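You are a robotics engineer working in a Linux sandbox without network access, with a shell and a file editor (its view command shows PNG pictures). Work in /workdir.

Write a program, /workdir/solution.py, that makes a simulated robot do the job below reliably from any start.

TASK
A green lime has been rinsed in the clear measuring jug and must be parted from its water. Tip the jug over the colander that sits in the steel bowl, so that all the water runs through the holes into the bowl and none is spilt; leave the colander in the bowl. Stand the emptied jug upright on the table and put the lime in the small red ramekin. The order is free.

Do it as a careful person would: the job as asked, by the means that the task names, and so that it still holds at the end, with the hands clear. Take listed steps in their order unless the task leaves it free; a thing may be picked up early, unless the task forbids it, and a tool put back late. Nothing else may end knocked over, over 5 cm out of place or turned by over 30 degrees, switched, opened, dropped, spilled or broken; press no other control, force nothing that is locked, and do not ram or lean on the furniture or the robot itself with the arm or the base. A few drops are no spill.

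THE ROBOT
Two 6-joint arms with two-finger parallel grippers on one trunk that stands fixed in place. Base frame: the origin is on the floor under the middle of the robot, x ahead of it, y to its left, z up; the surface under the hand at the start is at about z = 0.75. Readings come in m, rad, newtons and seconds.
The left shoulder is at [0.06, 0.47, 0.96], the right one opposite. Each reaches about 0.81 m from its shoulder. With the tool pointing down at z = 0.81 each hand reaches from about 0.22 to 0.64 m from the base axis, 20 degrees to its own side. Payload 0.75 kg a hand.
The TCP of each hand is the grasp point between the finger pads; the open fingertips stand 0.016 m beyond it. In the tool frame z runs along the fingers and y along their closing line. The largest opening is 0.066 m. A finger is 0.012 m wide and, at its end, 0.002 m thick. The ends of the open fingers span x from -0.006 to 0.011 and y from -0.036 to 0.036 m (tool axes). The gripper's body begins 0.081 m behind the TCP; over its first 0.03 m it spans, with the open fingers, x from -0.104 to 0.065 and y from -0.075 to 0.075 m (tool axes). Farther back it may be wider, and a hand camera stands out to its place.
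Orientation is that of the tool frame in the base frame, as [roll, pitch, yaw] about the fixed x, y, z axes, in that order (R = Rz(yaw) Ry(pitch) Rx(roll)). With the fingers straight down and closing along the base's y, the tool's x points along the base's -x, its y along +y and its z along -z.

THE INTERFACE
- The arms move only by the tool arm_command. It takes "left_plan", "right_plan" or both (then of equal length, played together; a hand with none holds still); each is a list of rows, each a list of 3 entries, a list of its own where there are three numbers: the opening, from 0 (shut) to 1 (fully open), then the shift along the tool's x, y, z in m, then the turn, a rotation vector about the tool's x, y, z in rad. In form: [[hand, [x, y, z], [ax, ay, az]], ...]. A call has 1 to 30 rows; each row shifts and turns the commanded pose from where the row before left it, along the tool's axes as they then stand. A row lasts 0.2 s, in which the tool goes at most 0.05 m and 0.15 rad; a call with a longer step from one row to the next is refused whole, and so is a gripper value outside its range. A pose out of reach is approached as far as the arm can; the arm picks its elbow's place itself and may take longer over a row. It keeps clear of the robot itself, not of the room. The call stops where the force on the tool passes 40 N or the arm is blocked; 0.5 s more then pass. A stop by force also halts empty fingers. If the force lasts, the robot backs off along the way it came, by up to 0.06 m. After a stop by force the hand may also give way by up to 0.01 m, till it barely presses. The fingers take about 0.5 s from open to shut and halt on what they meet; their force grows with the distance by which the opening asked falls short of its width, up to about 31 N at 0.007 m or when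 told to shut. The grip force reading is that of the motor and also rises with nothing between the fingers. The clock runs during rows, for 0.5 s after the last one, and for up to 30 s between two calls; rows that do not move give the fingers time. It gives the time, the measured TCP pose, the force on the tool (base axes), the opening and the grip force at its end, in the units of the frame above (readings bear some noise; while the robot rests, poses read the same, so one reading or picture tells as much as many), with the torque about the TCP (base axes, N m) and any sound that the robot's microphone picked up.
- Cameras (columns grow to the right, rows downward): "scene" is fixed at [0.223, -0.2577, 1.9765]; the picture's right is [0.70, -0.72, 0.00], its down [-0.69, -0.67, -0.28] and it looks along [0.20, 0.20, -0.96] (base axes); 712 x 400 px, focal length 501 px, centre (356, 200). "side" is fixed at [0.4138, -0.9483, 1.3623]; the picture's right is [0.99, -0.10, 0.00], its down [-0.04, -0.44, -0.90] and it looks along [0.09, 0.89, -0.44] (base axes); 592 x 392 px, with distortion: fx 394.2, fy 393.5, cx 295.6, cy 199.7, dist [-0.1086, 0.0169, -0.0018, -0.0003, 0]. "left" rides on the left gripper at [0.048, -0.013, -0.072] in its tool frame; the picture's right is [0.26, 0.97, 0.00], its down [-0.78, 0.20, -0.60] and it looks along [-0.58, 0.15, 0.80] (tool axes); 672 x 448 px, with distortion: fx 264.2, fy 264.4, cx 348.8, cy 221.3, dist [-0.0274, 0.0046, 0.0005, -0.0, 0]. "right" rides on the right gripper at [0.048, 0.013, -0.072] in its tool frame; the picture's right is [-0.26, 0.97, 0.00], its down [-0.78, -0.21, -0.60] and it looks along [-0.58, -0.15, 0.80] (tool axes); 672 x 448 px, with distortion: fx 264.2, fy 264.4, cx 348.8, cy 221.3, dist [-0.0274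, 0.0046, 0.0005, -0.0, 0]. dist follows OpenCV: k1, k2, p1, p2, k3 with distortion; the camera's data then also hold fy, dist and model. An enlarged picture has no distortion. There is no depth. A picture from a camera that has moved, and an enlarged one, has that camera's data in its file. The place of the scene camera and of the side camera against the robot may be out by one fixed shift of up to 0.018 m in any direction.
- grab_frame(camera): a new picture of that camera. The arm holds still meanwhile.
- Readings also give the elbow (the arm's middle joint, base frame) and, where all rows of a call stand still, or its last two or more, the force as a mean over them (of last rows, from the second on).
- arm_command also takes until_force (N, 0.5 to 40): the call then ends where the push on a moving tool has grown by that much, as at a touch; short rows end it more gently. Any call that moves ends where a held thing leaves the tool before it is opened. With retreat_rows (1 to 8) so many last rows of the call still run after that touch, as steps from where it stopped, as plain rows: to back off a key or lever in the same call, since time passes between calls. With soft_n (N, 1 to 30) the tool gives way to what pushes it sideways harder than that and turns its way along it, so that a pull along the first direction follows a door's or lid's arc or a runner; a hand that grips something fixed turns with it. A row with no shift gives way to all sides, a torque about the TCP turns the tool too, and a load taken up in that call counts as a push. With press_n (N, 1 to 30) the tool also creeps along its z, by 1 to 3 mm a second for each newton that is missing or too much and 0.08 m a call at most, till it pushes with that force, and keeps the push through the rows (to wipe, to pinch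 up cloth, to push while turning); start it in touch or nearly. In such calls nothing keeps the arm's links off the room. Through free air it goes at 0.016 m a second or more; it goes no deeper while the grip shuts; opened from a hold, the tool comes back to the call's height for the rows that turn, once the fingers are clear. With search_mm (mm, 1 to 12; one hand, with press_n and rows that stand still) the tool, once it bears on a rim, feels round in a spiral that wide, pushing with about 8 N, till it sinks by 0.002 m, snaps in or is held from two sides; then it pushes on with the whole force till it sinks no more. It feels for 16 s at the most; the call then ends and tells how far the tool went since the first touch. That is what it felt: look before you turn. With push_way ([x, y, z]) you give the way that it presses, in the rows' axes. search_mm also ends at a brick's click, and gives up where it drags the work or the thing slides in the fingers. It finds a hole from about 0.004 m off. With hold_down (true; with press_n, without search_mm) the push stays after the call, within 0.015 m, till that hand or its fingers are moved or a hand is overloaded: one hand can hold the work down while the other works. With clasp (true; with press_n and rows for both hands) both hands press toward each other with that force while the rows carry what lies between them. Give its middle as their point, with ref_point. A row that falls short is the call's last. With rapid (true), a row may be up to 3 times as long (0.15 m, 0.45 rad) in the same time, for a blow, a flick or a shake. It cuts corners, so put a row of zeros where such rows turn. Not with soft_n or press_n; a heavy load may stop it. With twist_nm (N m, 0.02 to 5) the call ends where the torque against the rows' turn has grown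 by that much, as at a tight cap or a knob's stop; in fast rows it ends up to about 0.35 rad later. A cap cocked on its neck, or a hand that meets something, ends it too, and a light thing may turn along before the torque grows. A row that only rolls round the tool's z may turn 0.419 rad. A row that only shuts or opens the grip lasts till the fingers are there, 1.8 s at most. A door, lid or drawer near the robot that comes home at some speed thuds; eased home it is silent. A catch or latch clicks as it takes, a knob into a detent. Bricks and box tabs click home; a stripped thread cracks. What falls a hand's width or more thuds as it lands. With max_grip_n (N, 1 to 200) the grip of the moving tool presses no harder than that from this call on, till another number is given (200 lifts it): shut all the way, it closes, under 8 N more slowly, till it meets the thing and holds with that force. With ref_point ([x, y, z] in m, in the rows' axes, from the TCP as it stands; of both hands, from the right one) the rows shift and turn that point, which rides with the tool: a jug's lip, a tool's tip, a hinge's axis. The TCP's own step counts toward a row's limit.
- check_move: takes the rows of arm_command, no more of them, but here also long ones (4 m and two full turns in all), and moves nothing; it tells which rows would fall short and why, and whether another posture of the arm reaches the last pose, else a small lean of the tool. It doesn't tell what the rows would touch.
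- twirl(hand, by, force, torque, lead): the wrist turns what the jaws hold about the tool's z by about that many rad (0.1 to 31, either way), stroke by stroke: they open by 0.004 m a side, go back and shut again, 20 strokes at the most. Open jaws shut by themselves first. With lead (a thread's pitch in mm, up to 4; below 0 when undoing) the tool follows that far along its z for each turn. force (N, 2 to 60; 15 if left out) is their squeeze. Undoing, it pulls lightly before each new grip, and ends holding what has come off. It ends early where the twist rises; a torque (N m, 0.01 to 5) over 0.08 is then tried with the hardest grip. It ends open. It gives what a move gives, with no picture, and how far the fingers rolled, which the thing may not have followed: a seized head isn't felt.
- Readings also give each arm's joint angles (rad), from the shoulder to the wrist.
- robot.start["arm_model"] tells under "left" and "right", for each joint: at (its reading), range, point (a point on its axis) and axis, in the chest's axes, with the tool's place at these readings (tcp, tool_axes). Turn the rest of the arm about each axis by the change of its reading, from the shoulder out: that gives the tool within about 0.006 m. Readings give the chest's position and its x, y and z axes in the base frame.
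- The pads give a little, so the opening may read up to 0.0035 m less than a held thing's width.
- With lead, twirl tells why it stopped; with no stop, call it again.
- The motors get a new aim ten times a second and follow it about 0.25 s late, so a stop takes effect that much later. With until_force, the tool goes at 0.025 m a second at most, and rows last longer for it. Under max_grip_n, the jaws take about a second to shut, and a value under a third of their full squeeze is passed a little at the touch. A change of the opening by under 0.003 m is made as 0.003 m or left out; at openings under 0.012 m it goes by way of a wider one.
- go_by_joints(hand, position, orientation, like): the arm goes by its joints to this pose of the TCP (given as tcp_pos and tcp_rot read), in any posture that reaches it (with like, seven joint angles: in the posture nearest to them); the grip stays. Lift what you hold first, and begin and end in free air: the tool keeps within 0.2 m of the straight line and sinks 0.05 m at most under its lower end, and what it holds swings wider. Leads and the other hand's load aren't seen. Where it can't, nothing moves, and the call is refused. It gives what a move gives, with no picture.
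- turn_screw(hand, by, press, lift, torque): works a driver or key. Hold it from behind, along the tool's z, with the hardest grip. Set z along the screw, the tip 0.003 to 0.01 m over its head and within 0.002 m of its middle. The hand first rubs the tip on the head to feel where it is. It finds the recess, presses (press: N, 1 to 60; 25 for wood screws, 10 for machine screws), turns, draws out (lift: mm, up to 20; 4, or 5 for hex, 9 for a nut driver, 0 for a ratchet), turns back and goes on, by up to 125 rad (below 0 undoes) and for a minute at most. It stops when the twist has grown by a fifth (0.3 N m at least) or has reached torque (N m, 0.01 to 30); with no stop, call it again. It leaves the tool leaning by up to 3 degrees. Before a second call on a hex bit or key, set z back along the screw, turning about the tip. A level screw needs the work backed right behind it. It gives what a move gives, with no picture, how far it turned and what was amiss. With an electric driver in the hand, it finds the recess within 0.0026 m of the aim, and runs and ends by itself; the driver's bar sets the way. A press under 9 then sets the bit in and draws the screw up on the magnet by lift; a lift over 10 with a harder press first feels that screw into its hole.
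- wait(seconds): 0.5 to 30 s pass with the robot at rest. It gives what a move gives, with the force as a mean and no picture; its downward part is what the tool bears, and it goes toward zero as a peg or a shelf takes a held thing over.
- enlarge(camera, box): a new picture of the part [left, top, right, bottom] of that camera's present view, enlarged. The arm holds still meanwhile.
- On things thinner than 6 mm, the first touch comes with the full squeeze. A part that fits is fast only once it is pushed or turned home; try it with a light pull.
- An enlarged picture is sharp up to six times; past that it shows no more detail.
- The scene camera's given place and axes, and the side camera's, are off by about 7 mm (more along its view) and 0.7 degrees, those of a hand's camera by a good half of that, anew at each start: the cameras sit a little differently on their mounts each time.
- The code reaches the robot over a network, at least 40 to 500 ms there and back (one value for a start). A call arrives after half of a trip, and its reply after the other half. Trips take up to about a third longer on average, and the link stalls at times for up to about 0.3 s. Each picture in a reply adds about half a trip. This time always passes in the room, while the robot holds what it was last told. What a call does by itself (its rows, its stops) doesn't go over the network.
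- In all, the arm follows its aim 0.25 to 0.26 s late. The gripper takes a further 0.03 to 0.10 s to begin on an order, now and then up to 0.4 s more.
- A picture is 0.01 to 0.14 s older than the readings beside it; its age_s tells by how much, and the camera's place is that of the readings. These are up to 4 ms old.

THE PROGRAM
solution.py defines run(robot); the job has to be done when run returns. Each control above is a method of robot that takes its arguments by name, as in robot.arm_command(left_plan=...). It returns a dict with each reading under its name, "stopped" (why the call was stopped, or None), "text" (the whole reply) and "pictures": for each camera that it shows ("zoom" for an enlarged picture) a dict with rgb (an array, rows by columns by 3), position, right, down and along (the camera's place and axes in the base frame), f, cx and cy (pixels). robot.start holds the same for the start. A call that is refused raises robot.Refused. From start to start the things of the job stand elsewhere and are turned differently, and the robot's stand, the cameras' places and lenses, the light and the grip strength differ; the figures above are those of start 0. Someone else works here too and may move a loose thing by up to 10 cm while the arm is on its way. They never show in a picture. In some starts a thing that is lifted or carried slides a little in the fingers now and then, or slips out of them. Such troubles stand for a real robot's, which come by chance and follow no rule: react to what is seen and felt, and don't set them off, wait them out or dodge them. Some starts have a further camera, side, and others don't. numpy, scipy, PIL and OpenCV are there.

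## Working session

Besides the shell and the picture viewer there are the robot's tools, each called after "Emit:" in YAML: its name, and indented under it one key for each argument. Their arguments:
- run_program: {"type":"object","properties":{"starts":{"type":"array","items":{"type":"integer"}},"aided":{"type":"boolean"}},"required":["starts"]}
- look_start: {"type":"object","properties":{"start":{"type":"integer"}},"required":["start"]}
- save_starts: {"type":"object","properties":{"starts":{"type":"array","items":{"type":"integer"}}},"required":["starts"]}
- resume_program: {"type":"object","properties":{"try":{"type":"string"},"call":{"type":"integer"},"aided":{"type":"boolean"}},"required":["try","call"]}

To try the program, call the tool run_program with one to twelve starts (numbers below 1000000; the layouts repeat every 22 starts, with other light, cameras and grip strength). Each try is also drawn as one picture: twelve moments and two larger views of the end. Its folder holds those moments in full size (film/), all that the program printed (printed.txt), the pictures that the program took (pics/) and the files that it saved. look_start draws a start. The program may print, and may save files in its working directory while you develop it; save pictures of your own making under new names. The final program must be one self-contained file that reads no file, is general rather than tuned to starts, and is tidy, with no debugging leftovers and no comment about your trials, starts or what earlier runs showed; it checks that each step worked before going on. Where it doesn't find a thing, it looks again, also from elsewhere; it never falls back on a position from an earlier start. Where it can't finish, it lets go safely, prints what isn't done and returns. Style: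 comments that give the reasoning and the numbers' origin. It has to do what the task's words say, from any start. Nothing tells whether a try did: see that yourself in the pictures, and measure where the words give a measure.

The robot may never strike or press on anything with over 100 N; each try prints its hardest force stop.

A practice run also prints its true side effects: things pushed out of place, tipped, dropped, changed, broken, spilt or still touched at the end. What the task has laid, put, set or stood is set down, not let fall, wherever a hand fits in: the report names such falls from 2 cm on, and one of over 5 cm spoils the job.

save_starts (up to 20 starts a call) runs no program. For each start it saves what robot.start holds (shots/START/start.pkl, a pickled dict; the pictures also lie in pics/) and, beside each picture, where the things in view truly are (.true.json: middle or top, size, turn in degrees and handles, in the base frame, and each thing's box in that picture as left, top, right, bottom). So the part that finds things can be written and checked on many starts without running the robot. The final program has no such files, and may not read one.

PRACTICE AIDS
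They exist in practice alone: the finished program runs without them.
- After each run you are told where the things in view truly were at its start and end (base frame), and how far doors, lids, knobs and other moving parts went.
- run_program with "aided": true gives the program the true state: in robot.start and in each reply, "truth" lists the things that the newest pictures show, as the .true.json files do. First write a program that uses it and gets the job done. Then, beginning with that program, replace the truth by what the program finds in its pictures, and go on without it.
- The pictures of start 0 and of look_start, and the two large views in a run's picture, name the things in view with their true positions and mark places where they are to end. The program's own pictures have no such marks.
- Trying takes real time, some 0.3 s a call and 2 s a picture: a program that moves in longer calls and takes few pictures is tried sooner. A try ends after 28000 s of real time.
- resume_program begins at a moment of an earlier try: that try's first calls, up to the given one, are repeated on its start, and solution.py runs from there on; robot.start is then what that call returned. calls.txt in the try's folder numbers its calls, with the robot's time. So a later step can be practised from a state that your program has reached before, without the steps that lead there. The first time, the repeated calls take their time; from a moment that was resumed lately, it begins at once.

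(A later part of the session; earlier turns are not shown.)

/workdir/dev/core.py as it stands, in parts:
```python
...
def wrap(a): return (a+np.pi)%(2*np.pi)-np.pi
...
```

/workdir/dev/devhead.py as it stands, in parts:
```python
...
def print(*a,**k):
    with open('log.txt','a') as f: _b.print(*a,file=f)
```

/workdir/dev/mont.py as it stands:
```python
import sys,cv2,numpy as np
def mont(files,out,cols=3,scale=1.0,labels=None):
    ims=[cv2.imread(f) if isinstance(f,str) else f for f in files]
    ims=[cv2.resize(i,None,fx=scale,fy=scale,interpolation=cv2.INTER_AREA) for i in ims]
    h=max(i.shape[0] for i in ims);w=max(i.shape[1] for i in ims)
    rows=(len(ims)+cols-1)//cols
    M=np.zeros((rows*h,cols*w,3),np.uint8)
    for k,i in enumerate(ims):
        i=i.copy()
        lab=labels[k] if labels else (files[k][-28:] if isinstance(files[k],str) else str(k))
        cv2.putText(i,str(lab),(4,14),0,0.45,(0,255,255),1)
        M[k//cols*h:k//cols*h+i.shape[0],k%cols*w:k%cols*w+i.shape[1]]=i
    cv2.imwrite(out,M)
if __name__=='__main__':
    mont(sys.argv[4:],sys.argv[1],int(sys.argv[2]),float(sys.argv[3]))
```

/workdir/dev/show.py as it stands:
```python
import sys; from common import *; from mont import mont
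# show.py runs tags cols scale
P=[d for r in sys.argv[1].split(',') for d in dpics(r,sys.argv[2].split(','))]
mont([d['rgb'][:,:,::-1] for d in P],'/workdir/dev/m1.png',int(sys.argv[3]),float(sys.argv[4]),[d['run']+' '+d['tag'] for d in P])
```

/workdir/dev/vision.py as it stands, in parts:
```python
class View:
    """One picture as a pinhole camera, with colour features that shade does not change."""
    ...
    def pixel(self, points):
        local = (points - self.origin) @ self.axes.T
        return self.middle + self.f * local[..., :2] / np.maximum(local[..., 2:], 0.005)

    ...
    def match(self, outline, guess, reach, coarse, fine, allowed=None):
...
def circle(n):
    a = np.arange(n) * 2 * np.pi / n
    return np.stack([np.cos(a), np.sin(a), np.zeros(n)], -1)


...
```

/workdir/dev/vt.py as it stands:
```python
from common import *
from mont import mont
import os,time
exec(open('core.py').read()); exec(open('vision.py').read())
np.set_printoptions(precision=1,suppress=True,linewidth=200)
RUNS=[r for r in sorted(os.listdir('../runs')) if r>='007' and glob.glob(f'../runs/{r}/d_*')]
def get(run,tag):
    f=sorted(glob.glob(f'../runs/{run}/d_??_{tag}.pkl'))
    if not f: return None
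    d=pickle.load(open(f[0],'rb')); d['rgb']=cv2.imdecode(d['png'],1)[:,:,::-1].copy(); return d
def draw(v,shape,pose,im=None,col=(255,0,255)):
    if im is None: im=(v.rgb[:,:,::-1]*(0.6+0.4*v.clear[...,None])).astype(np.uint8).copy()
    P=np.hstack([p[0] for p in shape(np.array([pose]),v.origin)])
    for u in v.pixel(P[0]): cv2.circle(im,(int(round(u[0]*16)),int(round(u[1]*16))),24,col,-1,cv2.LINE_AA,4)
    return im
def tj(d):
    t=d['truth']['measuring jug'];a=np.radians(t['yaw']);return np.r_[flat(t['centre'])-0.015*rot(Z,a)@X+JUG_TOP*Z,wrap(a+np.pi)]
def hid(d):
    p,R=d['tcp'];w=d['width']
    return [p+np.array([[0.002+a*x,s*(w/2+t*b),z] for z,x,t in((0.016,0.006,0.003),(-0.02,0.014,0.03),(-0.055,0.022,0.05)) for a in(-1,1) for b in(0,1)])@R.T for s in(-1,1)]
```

View /workdir/dev/m1.png

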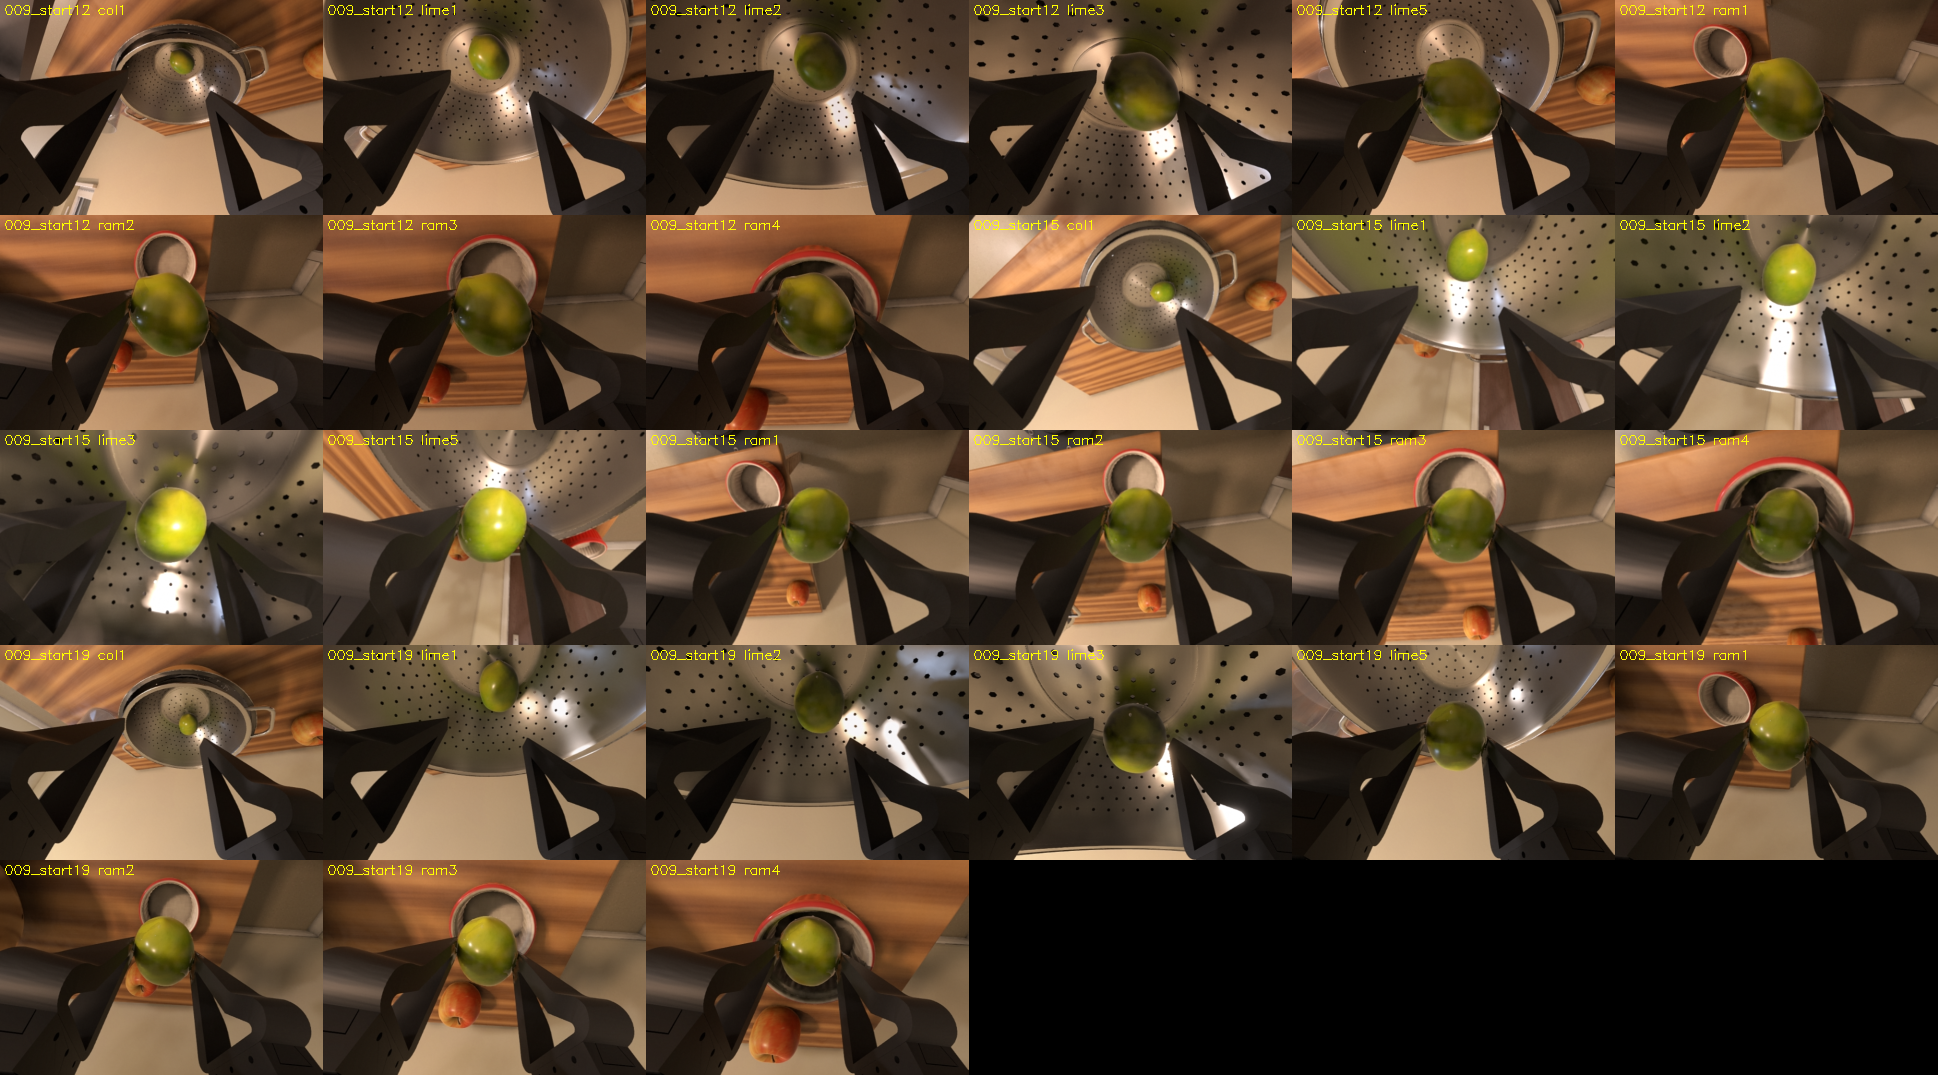

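```bash
cd /workdir/dev; cat > v4.py <<'EOF'
exec(open('vt.py').read())
ims=[];lab=[]
def tl(d):
    t=d['truth']['lime']; return np.r_[t['centre'],np.radians(t['yaw'])]
for run in RUNS:
    out=[]
    for tag in('col1','lime1','lime2','lime3'):
        d=get(run,tag)
        if d is None: continue
        v=View(d,hid(d));t=time.time();g=tl(d)
        if tag=='col1':
            j,sj=v.match(lime_outline,g[:3]+[0.02,-0.02,0],[0.07,0.07,0.0],0.005,0.0025)
        else:
            j,sj=v.match(lime_outline,j[:3],[0.03,0.03,0.0] if tag=='lime1' else [0.015,0.015,0],0.004,0.002)
        j,sj=v.match(lime_outline,np.r_[j[:3],0],[0.004,0.004,0.0,1.5],0.002,0.001)
        out.append('%s %.2f %.0f'%(1000*(j-g)[:3],sj,np.degrees(wrap(2*(j[3]-g[3]))/2)))
        c=v.pixel(j[:3]).astype(int); im=draw(v,lime_outline,j); im=cv2.copyMakeBorder(im,110,110,110,110,0)
        c=np.clip(c,0,[670,446])
        ims.append(im[c[1]:c[1]+220,c[0]:c[0]+220]);lab.append(run[9:]+' %.2f'%sj)
    print(run,*out,sep=' | ')
mont(ims,'m1.png',12,0.72,lab)
EOF
python3 v4.py
```

```text
007_start0 | [-5. 11.  0.] 0.50 -10 | [1. 8. 0.] 0.59 -18 | [3. 7. 0.] 0.52 -25 | [5. 6. 0.] 0.45 -25
008_start1 | [10.   7.5  0. ] 0.52 -14 | [4.  5.5 0. ] 0.54 -7 | [3.  4.5 0. ] 0.53 1 | [2.  4.5 0. ] 0.39 0
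008_start10 | [  0. -18.   0.] 0.39 12 | [ 3. -6.  0.] 0.48 19 | [ 4. -6.  0.] 0.39 5 | [ 4. -8.  0.] 0.33 -16
008_start11 | [17.5 -5.   0. ] 0.40 8 | [14.5 -9.   0. ] 0.39 29 | [26.5 -8.   0. ] 0.30 -42 | [ 9.5 -3.   0. ] 0.24 83
008_start2 | [10.  -2.5  0. ] 0.41 2 | [ 4.  -2.5  0. ] 0.47 2 | [ 2.  -3.5  0. ] 0.38 2 | [ 0.  -3.5  0. ] 0.38 2
008_start3 | [ -6.5 -18.5   0. ] 0.41 -16 | [ -4.5 -13.5   0. ] 0.50 -31 | [ -2.5 -14.5   0. ] 0.44 -38 | [ 12.5 -20.5   0. ] 0.35 19
008_start4 | [-15.   0.   0.] 0.44 8 | [-6. -5.  0.] 0.47 -14 | [-6. -2.  0.] 0.42 -14 | [-9.  3.  0.] 0.37 15
008_start5 | [  3. -10.   0.] 0.35 -7 | [ 2. -4.  0.] 0.38 -21 | [ 2. -2.  0.] 0.36 15 | [ 4. -8.  0.] 0.27 -59
008_start6 | [-15.  -10.5   0. ] 0.48 8 | [-4.  -6.5  0. ] 0.51 30 | [-3.  -4.5  0. ] 0.47 30 | [-1.  -3.5  0. ] 0.36 16
008_start7 | [-13.5   1.    0. ] 0.37 1 | [-4.5  2.   0. ] 0.50 1 | [-3.5  1.   0. ] 0.58 9 | [-3.5  2.   0. ] 0.37 16
008_start8 | [ 6. -3.  0.] 0.43 -2 | [ 1. -5.  0.] 0.54 -9 | [-1. -5.  0.] 0.58 -9 | [-3. -6.  0.] 0.59 -16
008_start9 | [-2.  -7.5  0. ] 0.37 32 | [ 1.  -3.5  0. ] 0.41 18 | [ 3.  -3.5  0. ] 0.35 25 | [11.  -5.5  0. ] 0.31 18
009_start12 | [-4.5  1.   0. ] 0.40 -17 | [-2.5  3.   0. ] 0.49 -10 | [-0.5  3.   0. ] 0.49 -10 | [1.5 4.  0. ] 0.31 -10
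009_start13 | [86.5 21.   0. ] 0.03 -75
009_start14 | [ 7.5 -6.   0. ] 0.40 -3 | [ 1.5 -7.   0. ] 0.60 -11 | [-1.5 -7.   0. ] 0.63 -11 | [-3.5 -7.   0. ] 0.58 -11
009_start15 | [-5.  0.  0.] 0.42 -7 | [-2. -3.  0.] 0.61 -7 | [-2. -1.  0.] 0.60 -7 | [-3.  0.  0.] 0.49 1
009_start16 | [ -8.5 -14.    0. ] 0.41 24 | [-7.5 -4.   0. ] 0.43 17 | [-5.5 -3.   0. ] 0.43 10 | [-5.5  0.   3. ] 0.31 19
009_start17 | [-3.5 -8.   0. ] 0.43 17 | [ -4.5 -12.    0. ] 0.42 3 | [ -3.5 -13.    0. ] 0.41 4 | [ -3.5 -18.    0. ] 0.45 -40
009_start18 | [  5. -16.   0.] 0.46 -10 | [  4. -11.   0.] 0.57 -10 | [  1. -10.   0.] 0.57 -10 | [ -1. -10.   0.] 0.43 -10
009_start19 | [-1.5  5.   0. ] 0.39 12 | [2.5 2.  0. ] 0.47 19 | [3.5 0.  0. ] 0.38 4 | [-2.5  4.   0. ] 0.28 -10
009_start20 | [-17.5  11.    0. ] 0.42 23 | [-2.5 19.   0. ] 0.33 2 | [ 2.5 15.   0. ] 0.47 16 | [ 0.5 17.   0. ] 0.28 10
009_start21 | [ 0. -2.  0.] 0.45 -12 | [9. 4. 0.] 0.54 -12 | [6. 2. 0.] 0.51 -12 | [ 4. -3.  0.] 0.41 -26
009_start26 | [-16.   0.   0.] 0.46 -26 | [-7. -5.  0.] 0.58 -4 | [-5. -2.  0.] 0.57 -11 | [-3.  1.  0.] 0.50 4
009_start33 | [-48.5  53.5   0. ] 0.02 51
```

View /workdir/dev/m1.png

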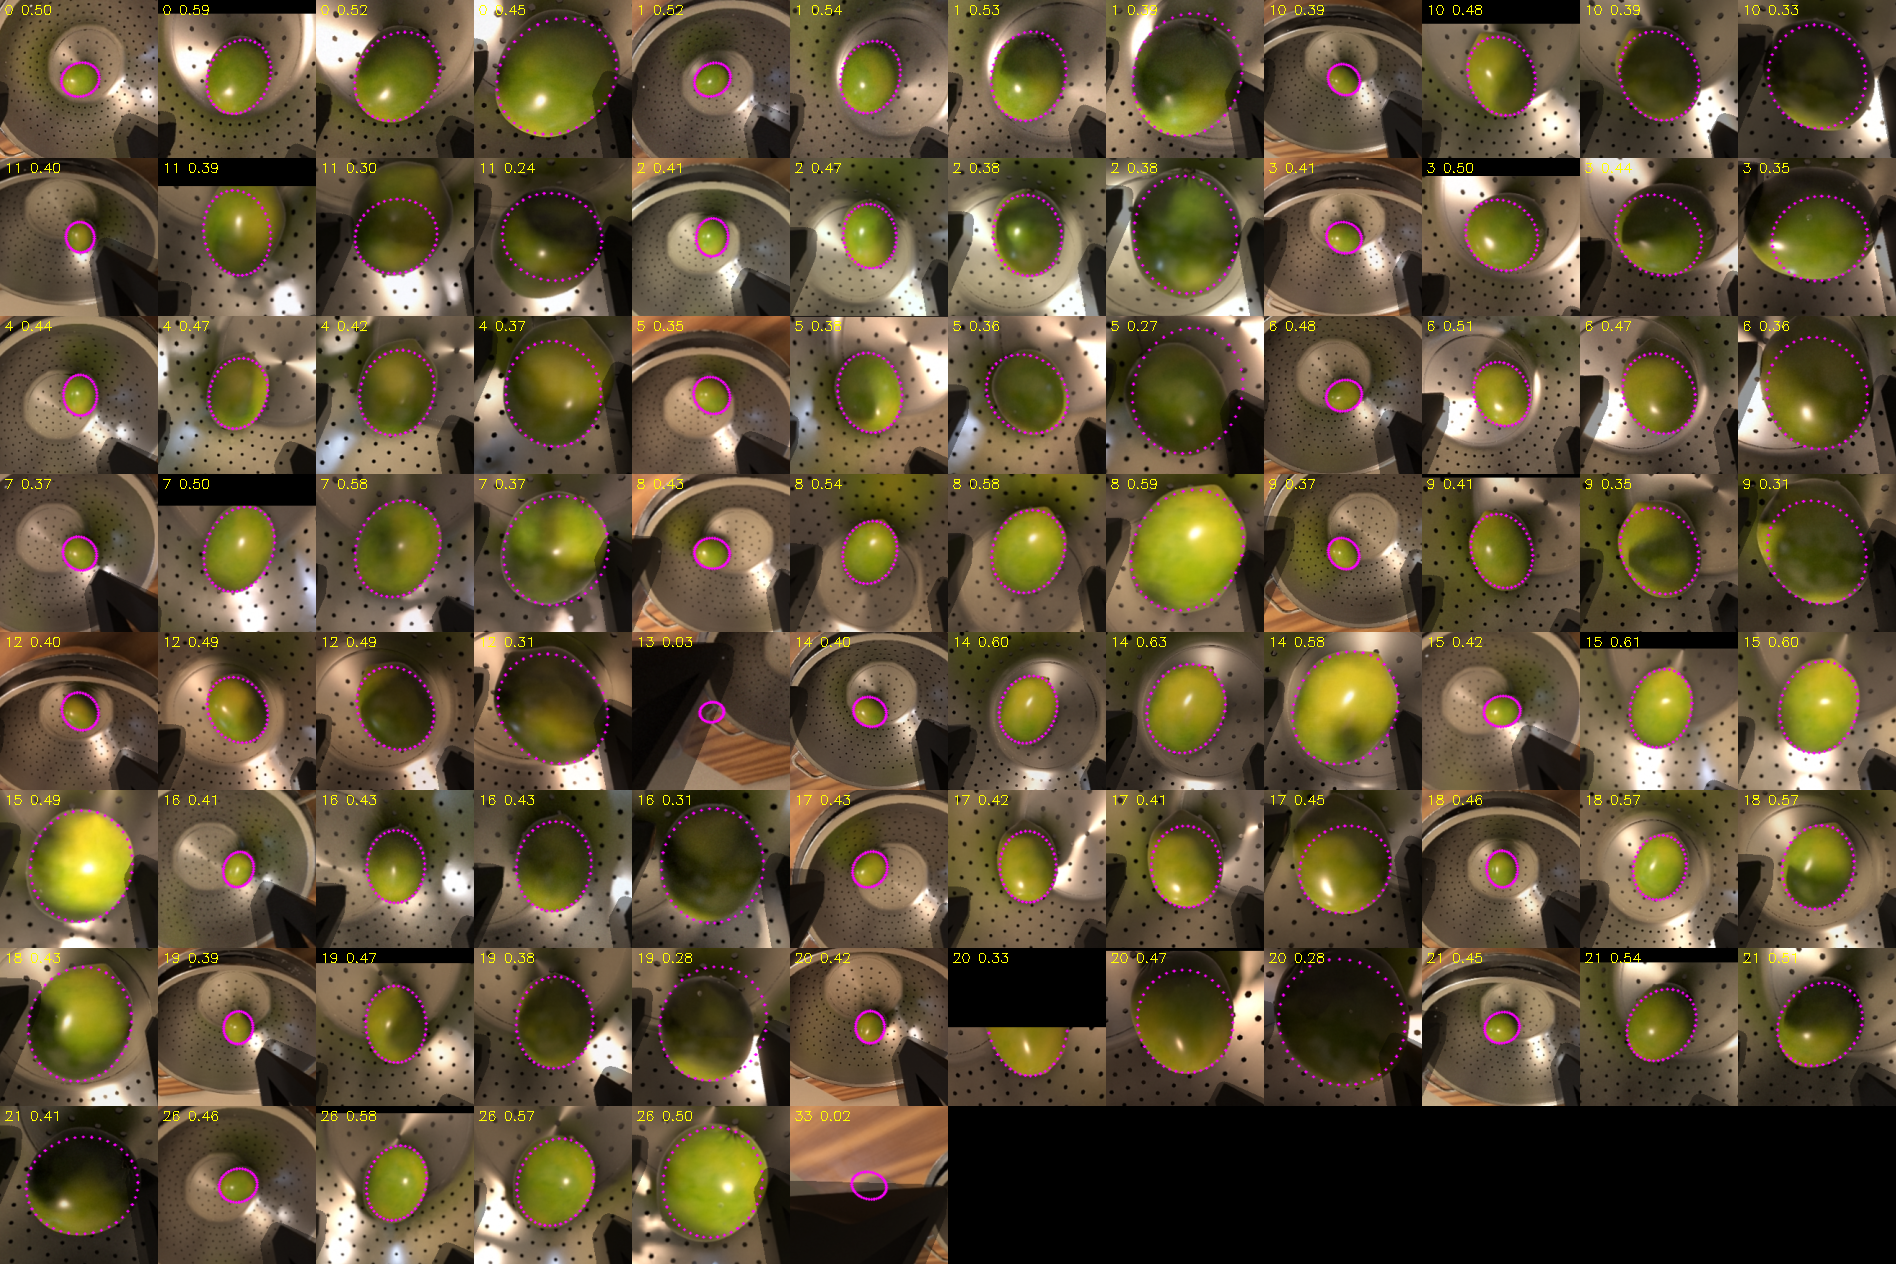

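```bash
cd /workdir/dev; cat > v4.py <<'EOF'
exec(open('vt.py').read())
ims=[];lab=[]
def tl(d):
    t=d['truth']['lime']; return np.r_[t['centre'],np.radians(t['yaw'])]
for run in RUNS:
    out=[]
    for tag in('col1','lime1','lime2'):
        d=get(run,tag)
        if d is None: continue
        v=View(d,hid(d));t=time.time();g=tl(d)
        if tag=='col1':
            j,sj=v.match(lime_outline,g[:3]+[0.02,-0.02,0],[0.07,0.07,0.0],0.005,0.0025)
            j,sj=v.match(lime_outline,np.r_[j[:3],0],[0.004,0.004,0.0,1.5],0.002,0.001)
        else:
            j,sj=v.match(lime_outline,np.r_[j[:3],g[3]],[0.03,0.03,0.021,0],0.003,0.001)
        out.append('%s %.2f %.0f'%(1000*(j-g)[:3],sj,np.degrees(wrap(2*(j[3]-g[3]))/2)))
        c=v.pixel(j[:3]).astype(int); im=draw(v,lime_outline,j); im=cv2.copyMakeBorder(im,90,90,90,90,0)
        c=np.clip(c,0,[670,446])
        if tag!='col1': ims.append(im[c[1]:c[1]+180,c[0]:c[0]+180]);lab.append(run[9:]+' %.2f'%sj)
    print(run,d['truth']['lime']['size'] if d else '',*out,'%.2f'%(time.time()-t),sep=' | ')
mont(ims,'m1.png',10,1,lab)
EOF
python3 v4.py
```

```text
007_start0 | [0.059, 0.048, 0.046] | [-5. 11.  0.] 0.50 -10 | [0.2 7.2 0. ] 0.49 0 | [1.7 6.5 1.5] 0.42 0 | 0.19
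008_start1 | [0.059, 0.048, 0.046] | [10.   7.5  0. ] 0.52 -14 | [ 4.   3.7 -4.5] 0.49 0 | [ 3.2  3.  -2.3] 0.50 0 | 0.19
008_start10 | [0.059, 0.048, 0.046] | [  0. -18.   0.] 0.39 12 | [ 2.2 -6.   2.2] 0.39 0 | [ 1.5 -5.2  3. ] 0.35 0 | 0.21
008_start11 | [0.059, 0.048, 0.046] | [17.5 -5.   0. ] 0.40 8 | [ 4.  -8.8  8.2] 0.36 0 | [ -3.5 -10.3  10.5] 0.28 0 | 0.23
008_start2 | [0.059, 0.048, 0.046] | [10.  -2.5  0. ] 0.41 2 | [ 1.  -1.7  6. ] 0.44 0 | [-0.5 -1.7  6. ] 0.40 0 | 0.22
008_start3 | [0.059, 0.048, 0.046] | [ -6.5 -18.5   0. ] 0.41 -16 | [-5.  -5.8  9. ] 0.45 0 | [-3.5 -2.8  9. ] 0.46 0 | 0.21
008_start4 | [0.059, 0.048, 0.046] | [-15.   0.   0.] 0.44 8 | [-4.5 -6.   2.2] 0.39 0 | [-5.2 -2.3  0.7] 0.34 0 | 0.22
008_start5 | [0.059, 0.048, 0.046] | [  3. -10.   0.] 0.35 -7 | [ 0.8 -3.3 -9. ] 0.39 0 | [ -1.5  -3.3 -10.5] 0.38 0 | 0.20
008_start6 | [0.059, 0.048, 0.046] | [-15.  -10.5   0. ] 0.48 8 | [-3.8 -3.8  3.8] 0.44 0 | [-2.3  0.   5.2] 0.42 0 | 0.18
008_start7 | [0.059, 0.048, 0.046] | [-13.5   1.    0. ] 0.37 1 | [-3.7  3.3 -3. ] 0.41 0 | [-3.   1.8 -1.5] 0.49 0 | 0.22
008_start8 | [0.059, 0.048, 0.046] | [ 6. -3.  0.] 0.43 -2 | [ 0.7 -4.5  1.5] 0.45 0 | [-1.5 -5.3  1.5] 0.47 0 | 0.22
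008_start9 | [0.059, 0.048, 0.046] | [-2.  -7.5  0. ] 0.37 32 | [-2.   2.2 10.5] 0.32 0 | [ 1.  -0.8  6.8] 0.33 0 | 0.21
009_start12 | [0.059, 0.048, 0.046] | [-4.5  1.   0. ] 0.40 -17 | [-0.7  1.8 -3. ] 0.42 0 | [ 0.8  2.5 -1.5] 0.40 0 | 0.22
009_start13 |  | [86.5 21.   0. ] 0.03 -75 | 0.06
009_start14 | [0.059, 0.048, 0.046] | [ 7.5 -6.   0. ] 0.40 -3 | [ 1.5 -6.8 -0.8] 0.50 0 | [-0.8 -6.  -2.3] 0.51 0 | 0.22
009_start15 | [0.059, 0.048, 0.046] | [-5.  0.  0.] 0.42 -7 | [-2.7 -3.   0.8] 0.51 0 | [-2.7 -1.5  0. ] 0.53 0 | 0.22
009_start16 | [0.059, 0.048, 0.046] | [ -8.5 -14.    0. ] 0.41 24 | [-5.5 -5.  -3. ] 0.35 0 | [-2.5 -4.2 -3. ] 0.35 0 | 0.21
009_start17 | [0.059, 0.048, 0.046] | [-3.5 -8.   0. ] 0.43 17 | [-2.8 -8.8  4.5] 0.39 0 | [-1.3 -8.   5.2] 0.39 0 | 0.23
009_start18 | [0.059, 0.048, 0.046] | [  5. -16.   0.] 0.46 -10 | [  4.3 -10.8  -3. ] 0.48 0 | [  2.  -10.8  -2.2] 0.48 0 | 0.21
009_start19 | [0.059, 0.048, 0.046] | [-1.5  5.   0. ] 0.39 12 | [ 3.   2.  -0.8] 0.36 0 | [ 5.2 -0.2 -2.3] 0.34 0 | 0.23
009_start20 | [0.059, 0.048, 0.046] | [-17.5  11.    0. ] 0.42 23 | [-4.  21.5  3. ] 0.30 0 | [-1.  19.2  2.2] 0.43 0 | 0.22
009_start21 | [0.059, 0.048, 0.046] | [ 0. -2.  0.] 0.45 -12 | [7.5 5.5 3.8] 0.47 0 | [4.5 4.  3.8] 0.48 0 | 0.22
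009_start26 | [0.059, 0.048, 0.046] | [-16.   0.   0.] 0.46 -26 | [-6.2 -6.   5.2] 0.50 0 | [-4.  -3.8  3.7] 0.49 0 | 0.21
009_start33 |  | [-48.5  53.5   0. ] 0.02 51 | 0.07
```

View /workdir/dev/m1.png

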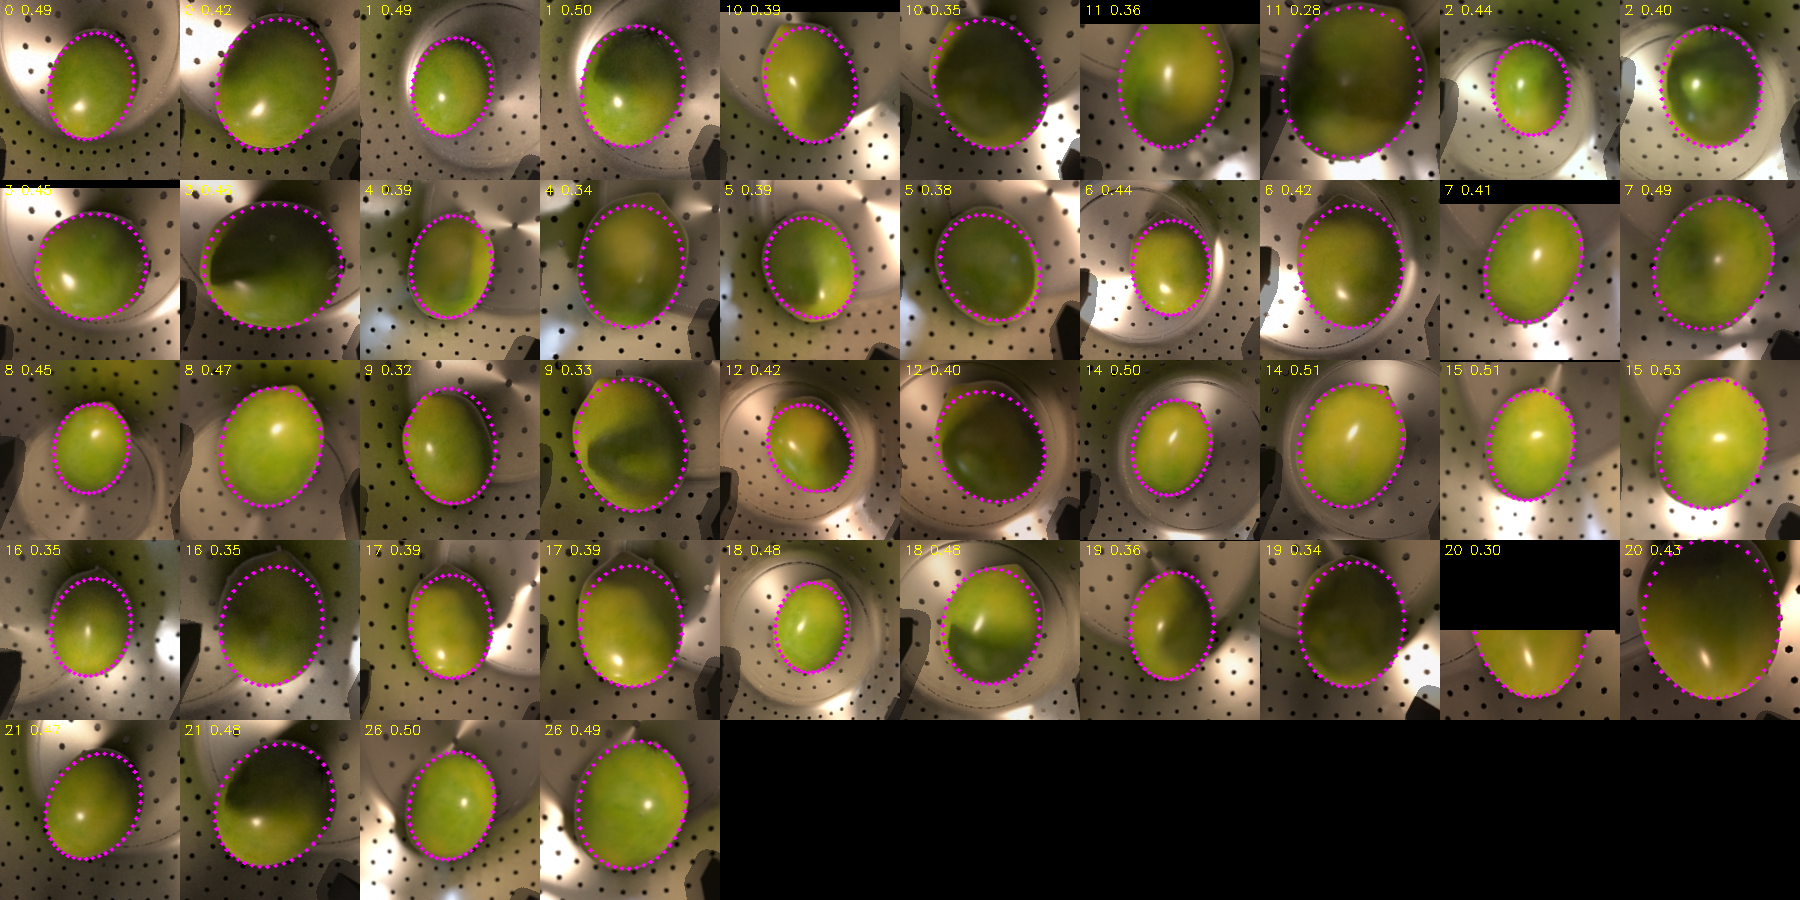

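```bash
cd /workdir/dev; cat > v5.py <<'EOF'
exec(open('vt.py').read())
ims=[];lab=[]
def tl(d):
    t=d['truth']['lime']; return np.r_[t['centre'],np.radians(t['yaw'])]
for run in RUNS:
    out=[]
    d=get(run,'zlime'); v=View(d); g=tl(d); b=np.r_[d['truth']['steel mixing bowl']['centre'][:2],0.875]
    B,sb=v.match(bowl_outline,b,[0.05,0.05,0],0.006,0.0015)
    j,sj=v.match(lime_outline,np.r_[B[:2],0.807],[0.075,0.075,0],0.005,0.0025)
    j,sj=v.match(lime_outline,np.r_[j,0],[0.004,0.004,0,1.5],0.002,0.001)
    out.append('%.2f %s %.2f %.0f'%(sb,1000*((j-g)[:2]-(B-b)[:2]),sj,np.degrees(wrap(2*(j[3]-g[3]))/2)))
    for tag in('ram1','ram2','ram3'):
        d=get(run,tag)
        if d is None: continue
        p,R=d['tcp']
        v=View(d,hid(d)+[p+0.005*R[:,2]+0.027*np.vstack([circle(12),circle(12)[:,[2,0,1]],circle(12)[:,[1,2,0]]])]);t=time.time();g=np.r_[d['truth']['ramekin']['centre'][:2],0.796]
        if tag=='ram1':
            j,sj=v.match(ramekin_outline,g+[0.02,-0.02,0],[0.12,0.12,0.0],0.004,0.002)
            j,sj=v.match(ramekin_outline,j,[0.016,0.016,0.02],0.002,0.001)
        else:
            j,sj=v.match(ramekin_outline,j,[0.02,0.02,0.012],0.002,0.001)
        out.append('%s %.2f'%(1000*(j-g)[:3],sj))
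        c=v.pixel(j[:3]).astype(int); im=draw(v,ramekin_outline,j,col=(255,255,0)); im=cv2.copyMakeBorder(im,110,110,110,110,0)
        c=np.clip(c,0,[670,446])
        ims.append(im[c[1]:c[1]+220,c[0]:c[0]+220]);lab.append(run[9:]+' %.2f'%sj)
    if d:
        v=View(d,hid(d)); j,sj=v.match(lime_outline,np.r_[p+0.005*R[:,2],0],[0.015,0.015,0.015,1.5],0.003,0.001)
        out.append('held %s %.2f'%(1000*(j[:3]-p)@R,sj))
    print(run,*out,sep=' | ')
mont(ims,'m1.png',12,0.72,lab)
EOF
python3 v5.py
```

```text
007_start0 | 0.73 [-2.5  0.5] 0.52 -3 | [-9.  2.  8.] 0.59 | [-6.  3.  8.] 0.44 | [-4.  3.  6.] 0.36 | held [10.1  3.6  0.4] 0.52
008_start1 | 0.83 [-3.  0.] 0.54 -7 | [-3.  8.  1.] 0.58 | [3. 6. 7.] 0.52 | [2. 2. 7.] 0.47 | held [17.  -3.4  7.4] 0.47
008_start10 | 0.63 [ 0.5 -1. ] 0.50 19 | [-4. -2.  9.] 0.53 | [ 0. -7.  3.] 0.56 | [ 1. -5.  1.] 0.45 | held [ 16.   -6.5 -10.8] 0.47
008_start11 | 0.75 [-1.5  1.5] 0.44 -21 | [2. 5. 1.] 0.45 | [ 0.  4. 11.] 0.56 | [-1.  1.  6.] 0.49 | held [20.7 -4.8  5.8] 0.50
008_start2 | 0.69 [ 0.5 -3. ] 0.45 2 | [-6. 11.  4.] 0.55 | [-1.  5. 10.] 0.54 | [-3.  1.  7.] 0.50 | held [ 2.  -1.1 -4. ] 0.36
008_start3 | 0.80 [-2.5  1.5] 0.54 -9 | [-5. -7. 18.] 0.51 | [-10. -12.  10.] 0.58 | [-9. -7.  6.] 0.48 | held [-4.3  1.6 -2.5] 0.31
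008_start4 | 0.81 [-2.5 -4. ] 0.48 -7 | [-9. -8.  2.] 0.61 | [ -2. -11.  11.] 0.53 | [ 1. -6. 10.] 0.48 | held [20.3 -2.5  9.5] 0.50
008_start5 | 0.79 [-1.  0.] 0.44 -21 | [8. 4. 0.] 0.47 | [ 4. -3.  0.] 0.51 | [ 1. -3. -4.] 0.44 | held [ 1.2 -1.8  9.5] 0.44
008_start6 | 0.82 [-0.5 -1.5] 0.55 9 | [ 2. -2. 22.] 0.47 | [-5. -9.  8.] 0.59 | [-5. -2.  5.] 0.51 | held [ 4.5 -0.5 -1.8] 0.33
008_start7 | 0.72 [-2. -1.] 0.51 9 | [-9. -3.  8.] 0.59 | [-8. -3.  6.] 0.60 | [-6. -2.  2.] 0.51 | held [ 1.1 -2.4  3.5] 0.40
008_start8 | 0.76 [0.5 2. ] 0.52 -16 | [-1.  9.  2.] 0.58 | [0. 2. 6.] 0.52 | [-3.  0.  4.] 0.46 | held [20.  -5.5  8. ] 0.49
008_start9 | 0.81 [-2.  -0.5] 0.50 18 | [-1. -5.  8.] 0.58 | [ 1. -4. 10.] 0.59 | [ 1. -3.  8.] 0.48 | held [ 19.   -3.8 -14.5] 0.44
009_start12 | 0.50 [ 0.5 -0.5] 0.52 -10 | [-6.  0. 11.] 0.60 | [-4. -2.  5.] 0.58 | [-2. -1.  4.] 0.50 | held [ 3.5 -1.3 -3.3] 0.33
009_start13 | 0.56 [102.  217.5] 0.12 -46
009_start14 | 0.82 [-0.5 -0. ] 0.53 -11 | [-7. 10. -7.] 0.65 | [0. 6. 3.] 0.54 | [-3.  1.  0.] 0.48 | held [17.6 -7.2  0.6] 0.41
009_start15 | 0.78 [-1.  0.] 0.51 1 | [ 5.  1. 11.] 0.49 | [-2. -3.  7.] 0.54 | [-2. -1.  3.] 0.49 | held [ 17.9  -5.7 -10. ] 0.43
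009_start16 | 0.47 [0.5 2.5] 0.51 3 | [ 1.  3. 14.] 0.50 | [-1. -4.  6.] 0.55 | [-3.  0.  2.] 0.52 | held [19.2 -2.9 -7.1] 0.42
009_start17 | 0.72 [ 0. -1.] 0.45 17 | [6. 2. 8.] 0.45 | [ 1. -2.  2.] 0.53 | [1. 0. 4.] 0.49 | held [19.  -1.1 16.9] 0.47
009_start18 | 0.79 [1. 1.] 0.55 -10 | [-6.  5. -2.] 0.63 | [ 3. -3.  4.] 0.53 | [ 1. -6.  0.] 0.42 | held [14.3 -9.3 -6.9] 0.47
009_start19 | 0.81 [-3.  -1.5] 0.49 4 | [-4.  2. -4.] 0.57 | [-1.  3.  0.] 0.56 | [1. 0. 0.] 0.50 | held [16.7 -4.1 -2.6] 0.48
009_start20 | 0.43 [-3.5 -1. ] 0.48 -12 | [-17.   3.  18.] 0.67 | [-15.   5.  12.] 0.56 | [-10.   5.  11.] 0.54 | held [ 8.8 -3.7 -1. ] 0.42
009_start21 | 0.36 [-1.5 -3. ] 0.42 17 | [-20.  15.   4.] 0.84 | [0. 8. 6.] 0.56 | [1. 4. 4.] 0.50 | held [19.2 -3.   9.5] 0.48
009_start26 | 0.77 [-2. -3.] 0.53 3 | [-8. -6.  3.] 0.58 | [-1. -9. 11.] 0.52 | [ 1. -4. 10.] 0.48 | held [15.8 -6.4 -7.1] 0.43
009_start33 | 0.77 [-17.  240.5] 0.14 79
```

View /workdir/dev/m1.png

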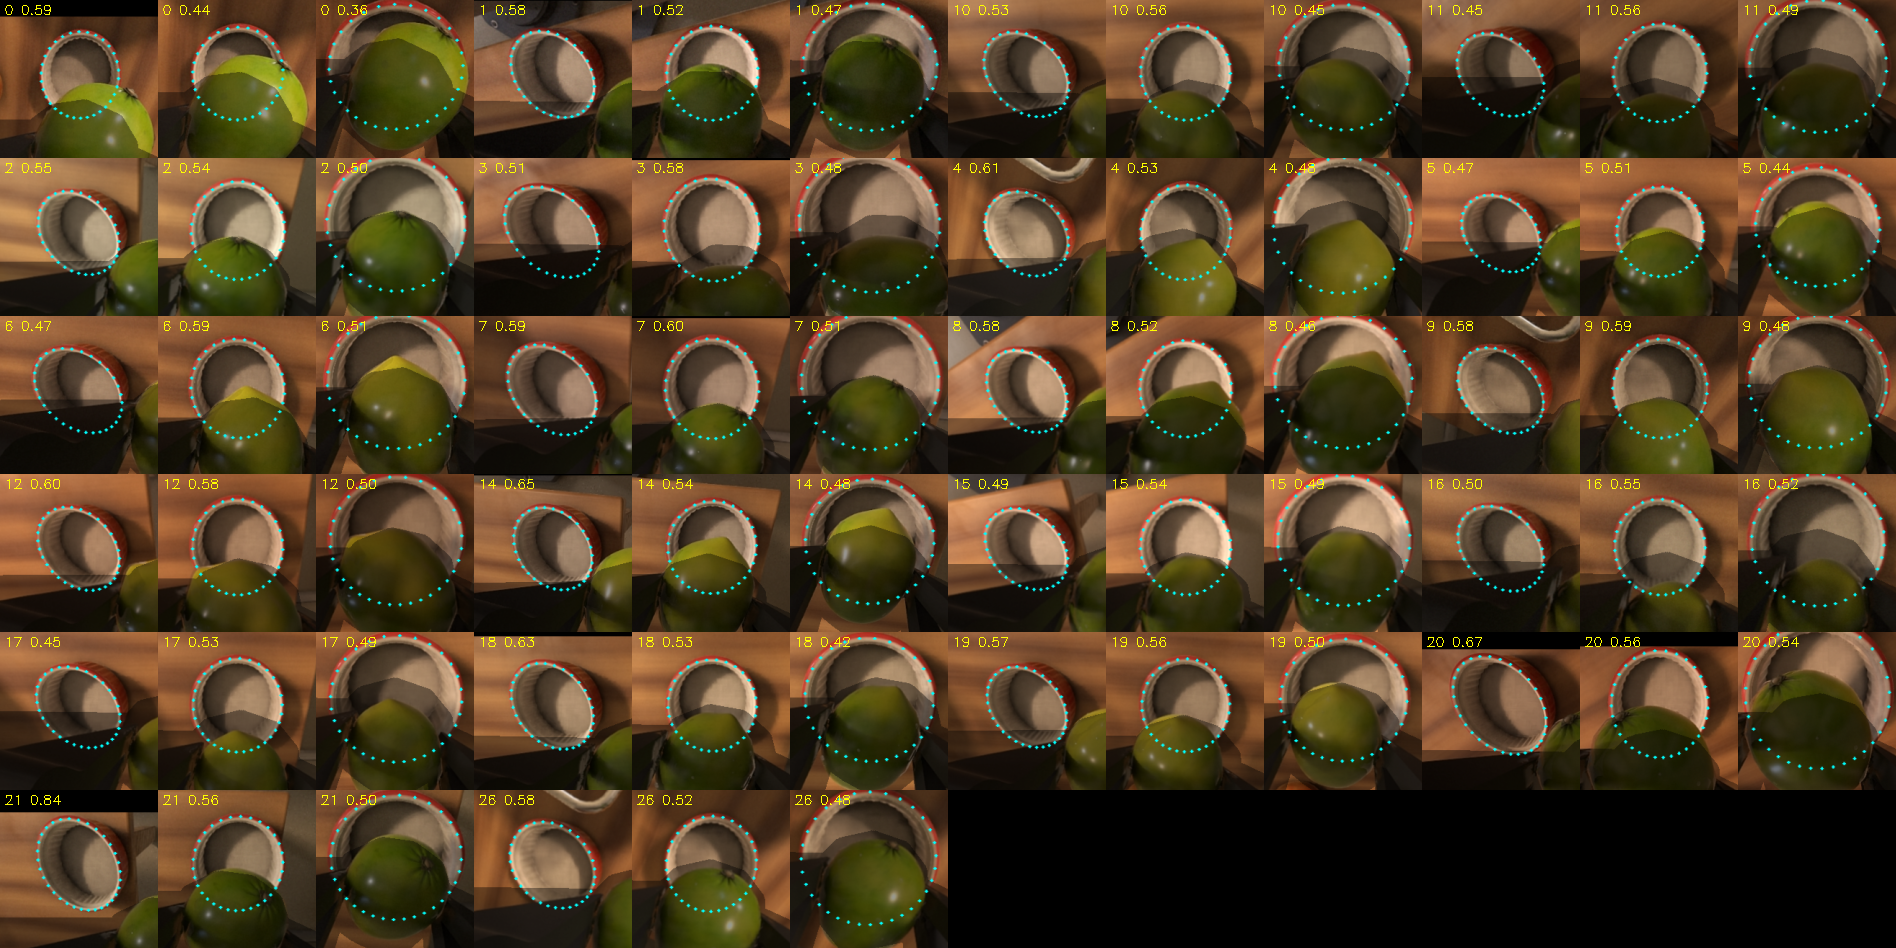

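```bash
cd /workdir/dev; grep -h INHAND ../runs/009_start12/log.txt ../runs/009_start16/log.txt ../runs/008_start4/log.txt | grep -v -e lime -e ram -e col; python3 show.py 009_start12,009_start16,009_start15 jug2,jug3b,jug4,jug5,pour45,pour120,back,down 4 0.7
```

```text
INHAND jug1 [-18. -17. 197.] 0.066
INHAND jug2 [ 35. -50. 109.] 0.066
INHAND jug3 [  7. -47.  43.] 0.066
INHAND jug3b [ 12. -50.  39.] 0.0048
INHAND jug4 [  6. -46.  44.] 0.0027
INHAND jug5 [  5. -45.  45.] 0.0027
INHAND pour45 [  4. -49.  48.] 0.0027
INHAND pour120 [-11. -41.  49.] 0.0024
INHAND back [ 14. -43.  66.] 0.0024
INHAND down [ 21. -49.  64.] 0.0027
INHAND released [ 55. -47. 136.] 0.0657
INHAND jug1 [-16. -14. 195.] 0.066
INHAND jug2 [ 19. -47. 116.] 0.066
INHAND jug3 [ -2. -48.  42.] 0.066
INHAND jug3b [  4. -50.  40.] 0.0033
INHAND jug4 [  4. -49.  41.] 0.0031
INHAND jug5 [  4. -52.  41.] 0.0031
INHAND pour45 [  9. -51.  50.] 0.0026
INHAND pour120 [ 23. -49.  49.] 0.0025
INHAND back [ 12. -53.  59.] 0.0024
INHAND down [ 12. -52.  60.] 0.0026
INHAND released [ 37. -50. 138.] 0.0656
```

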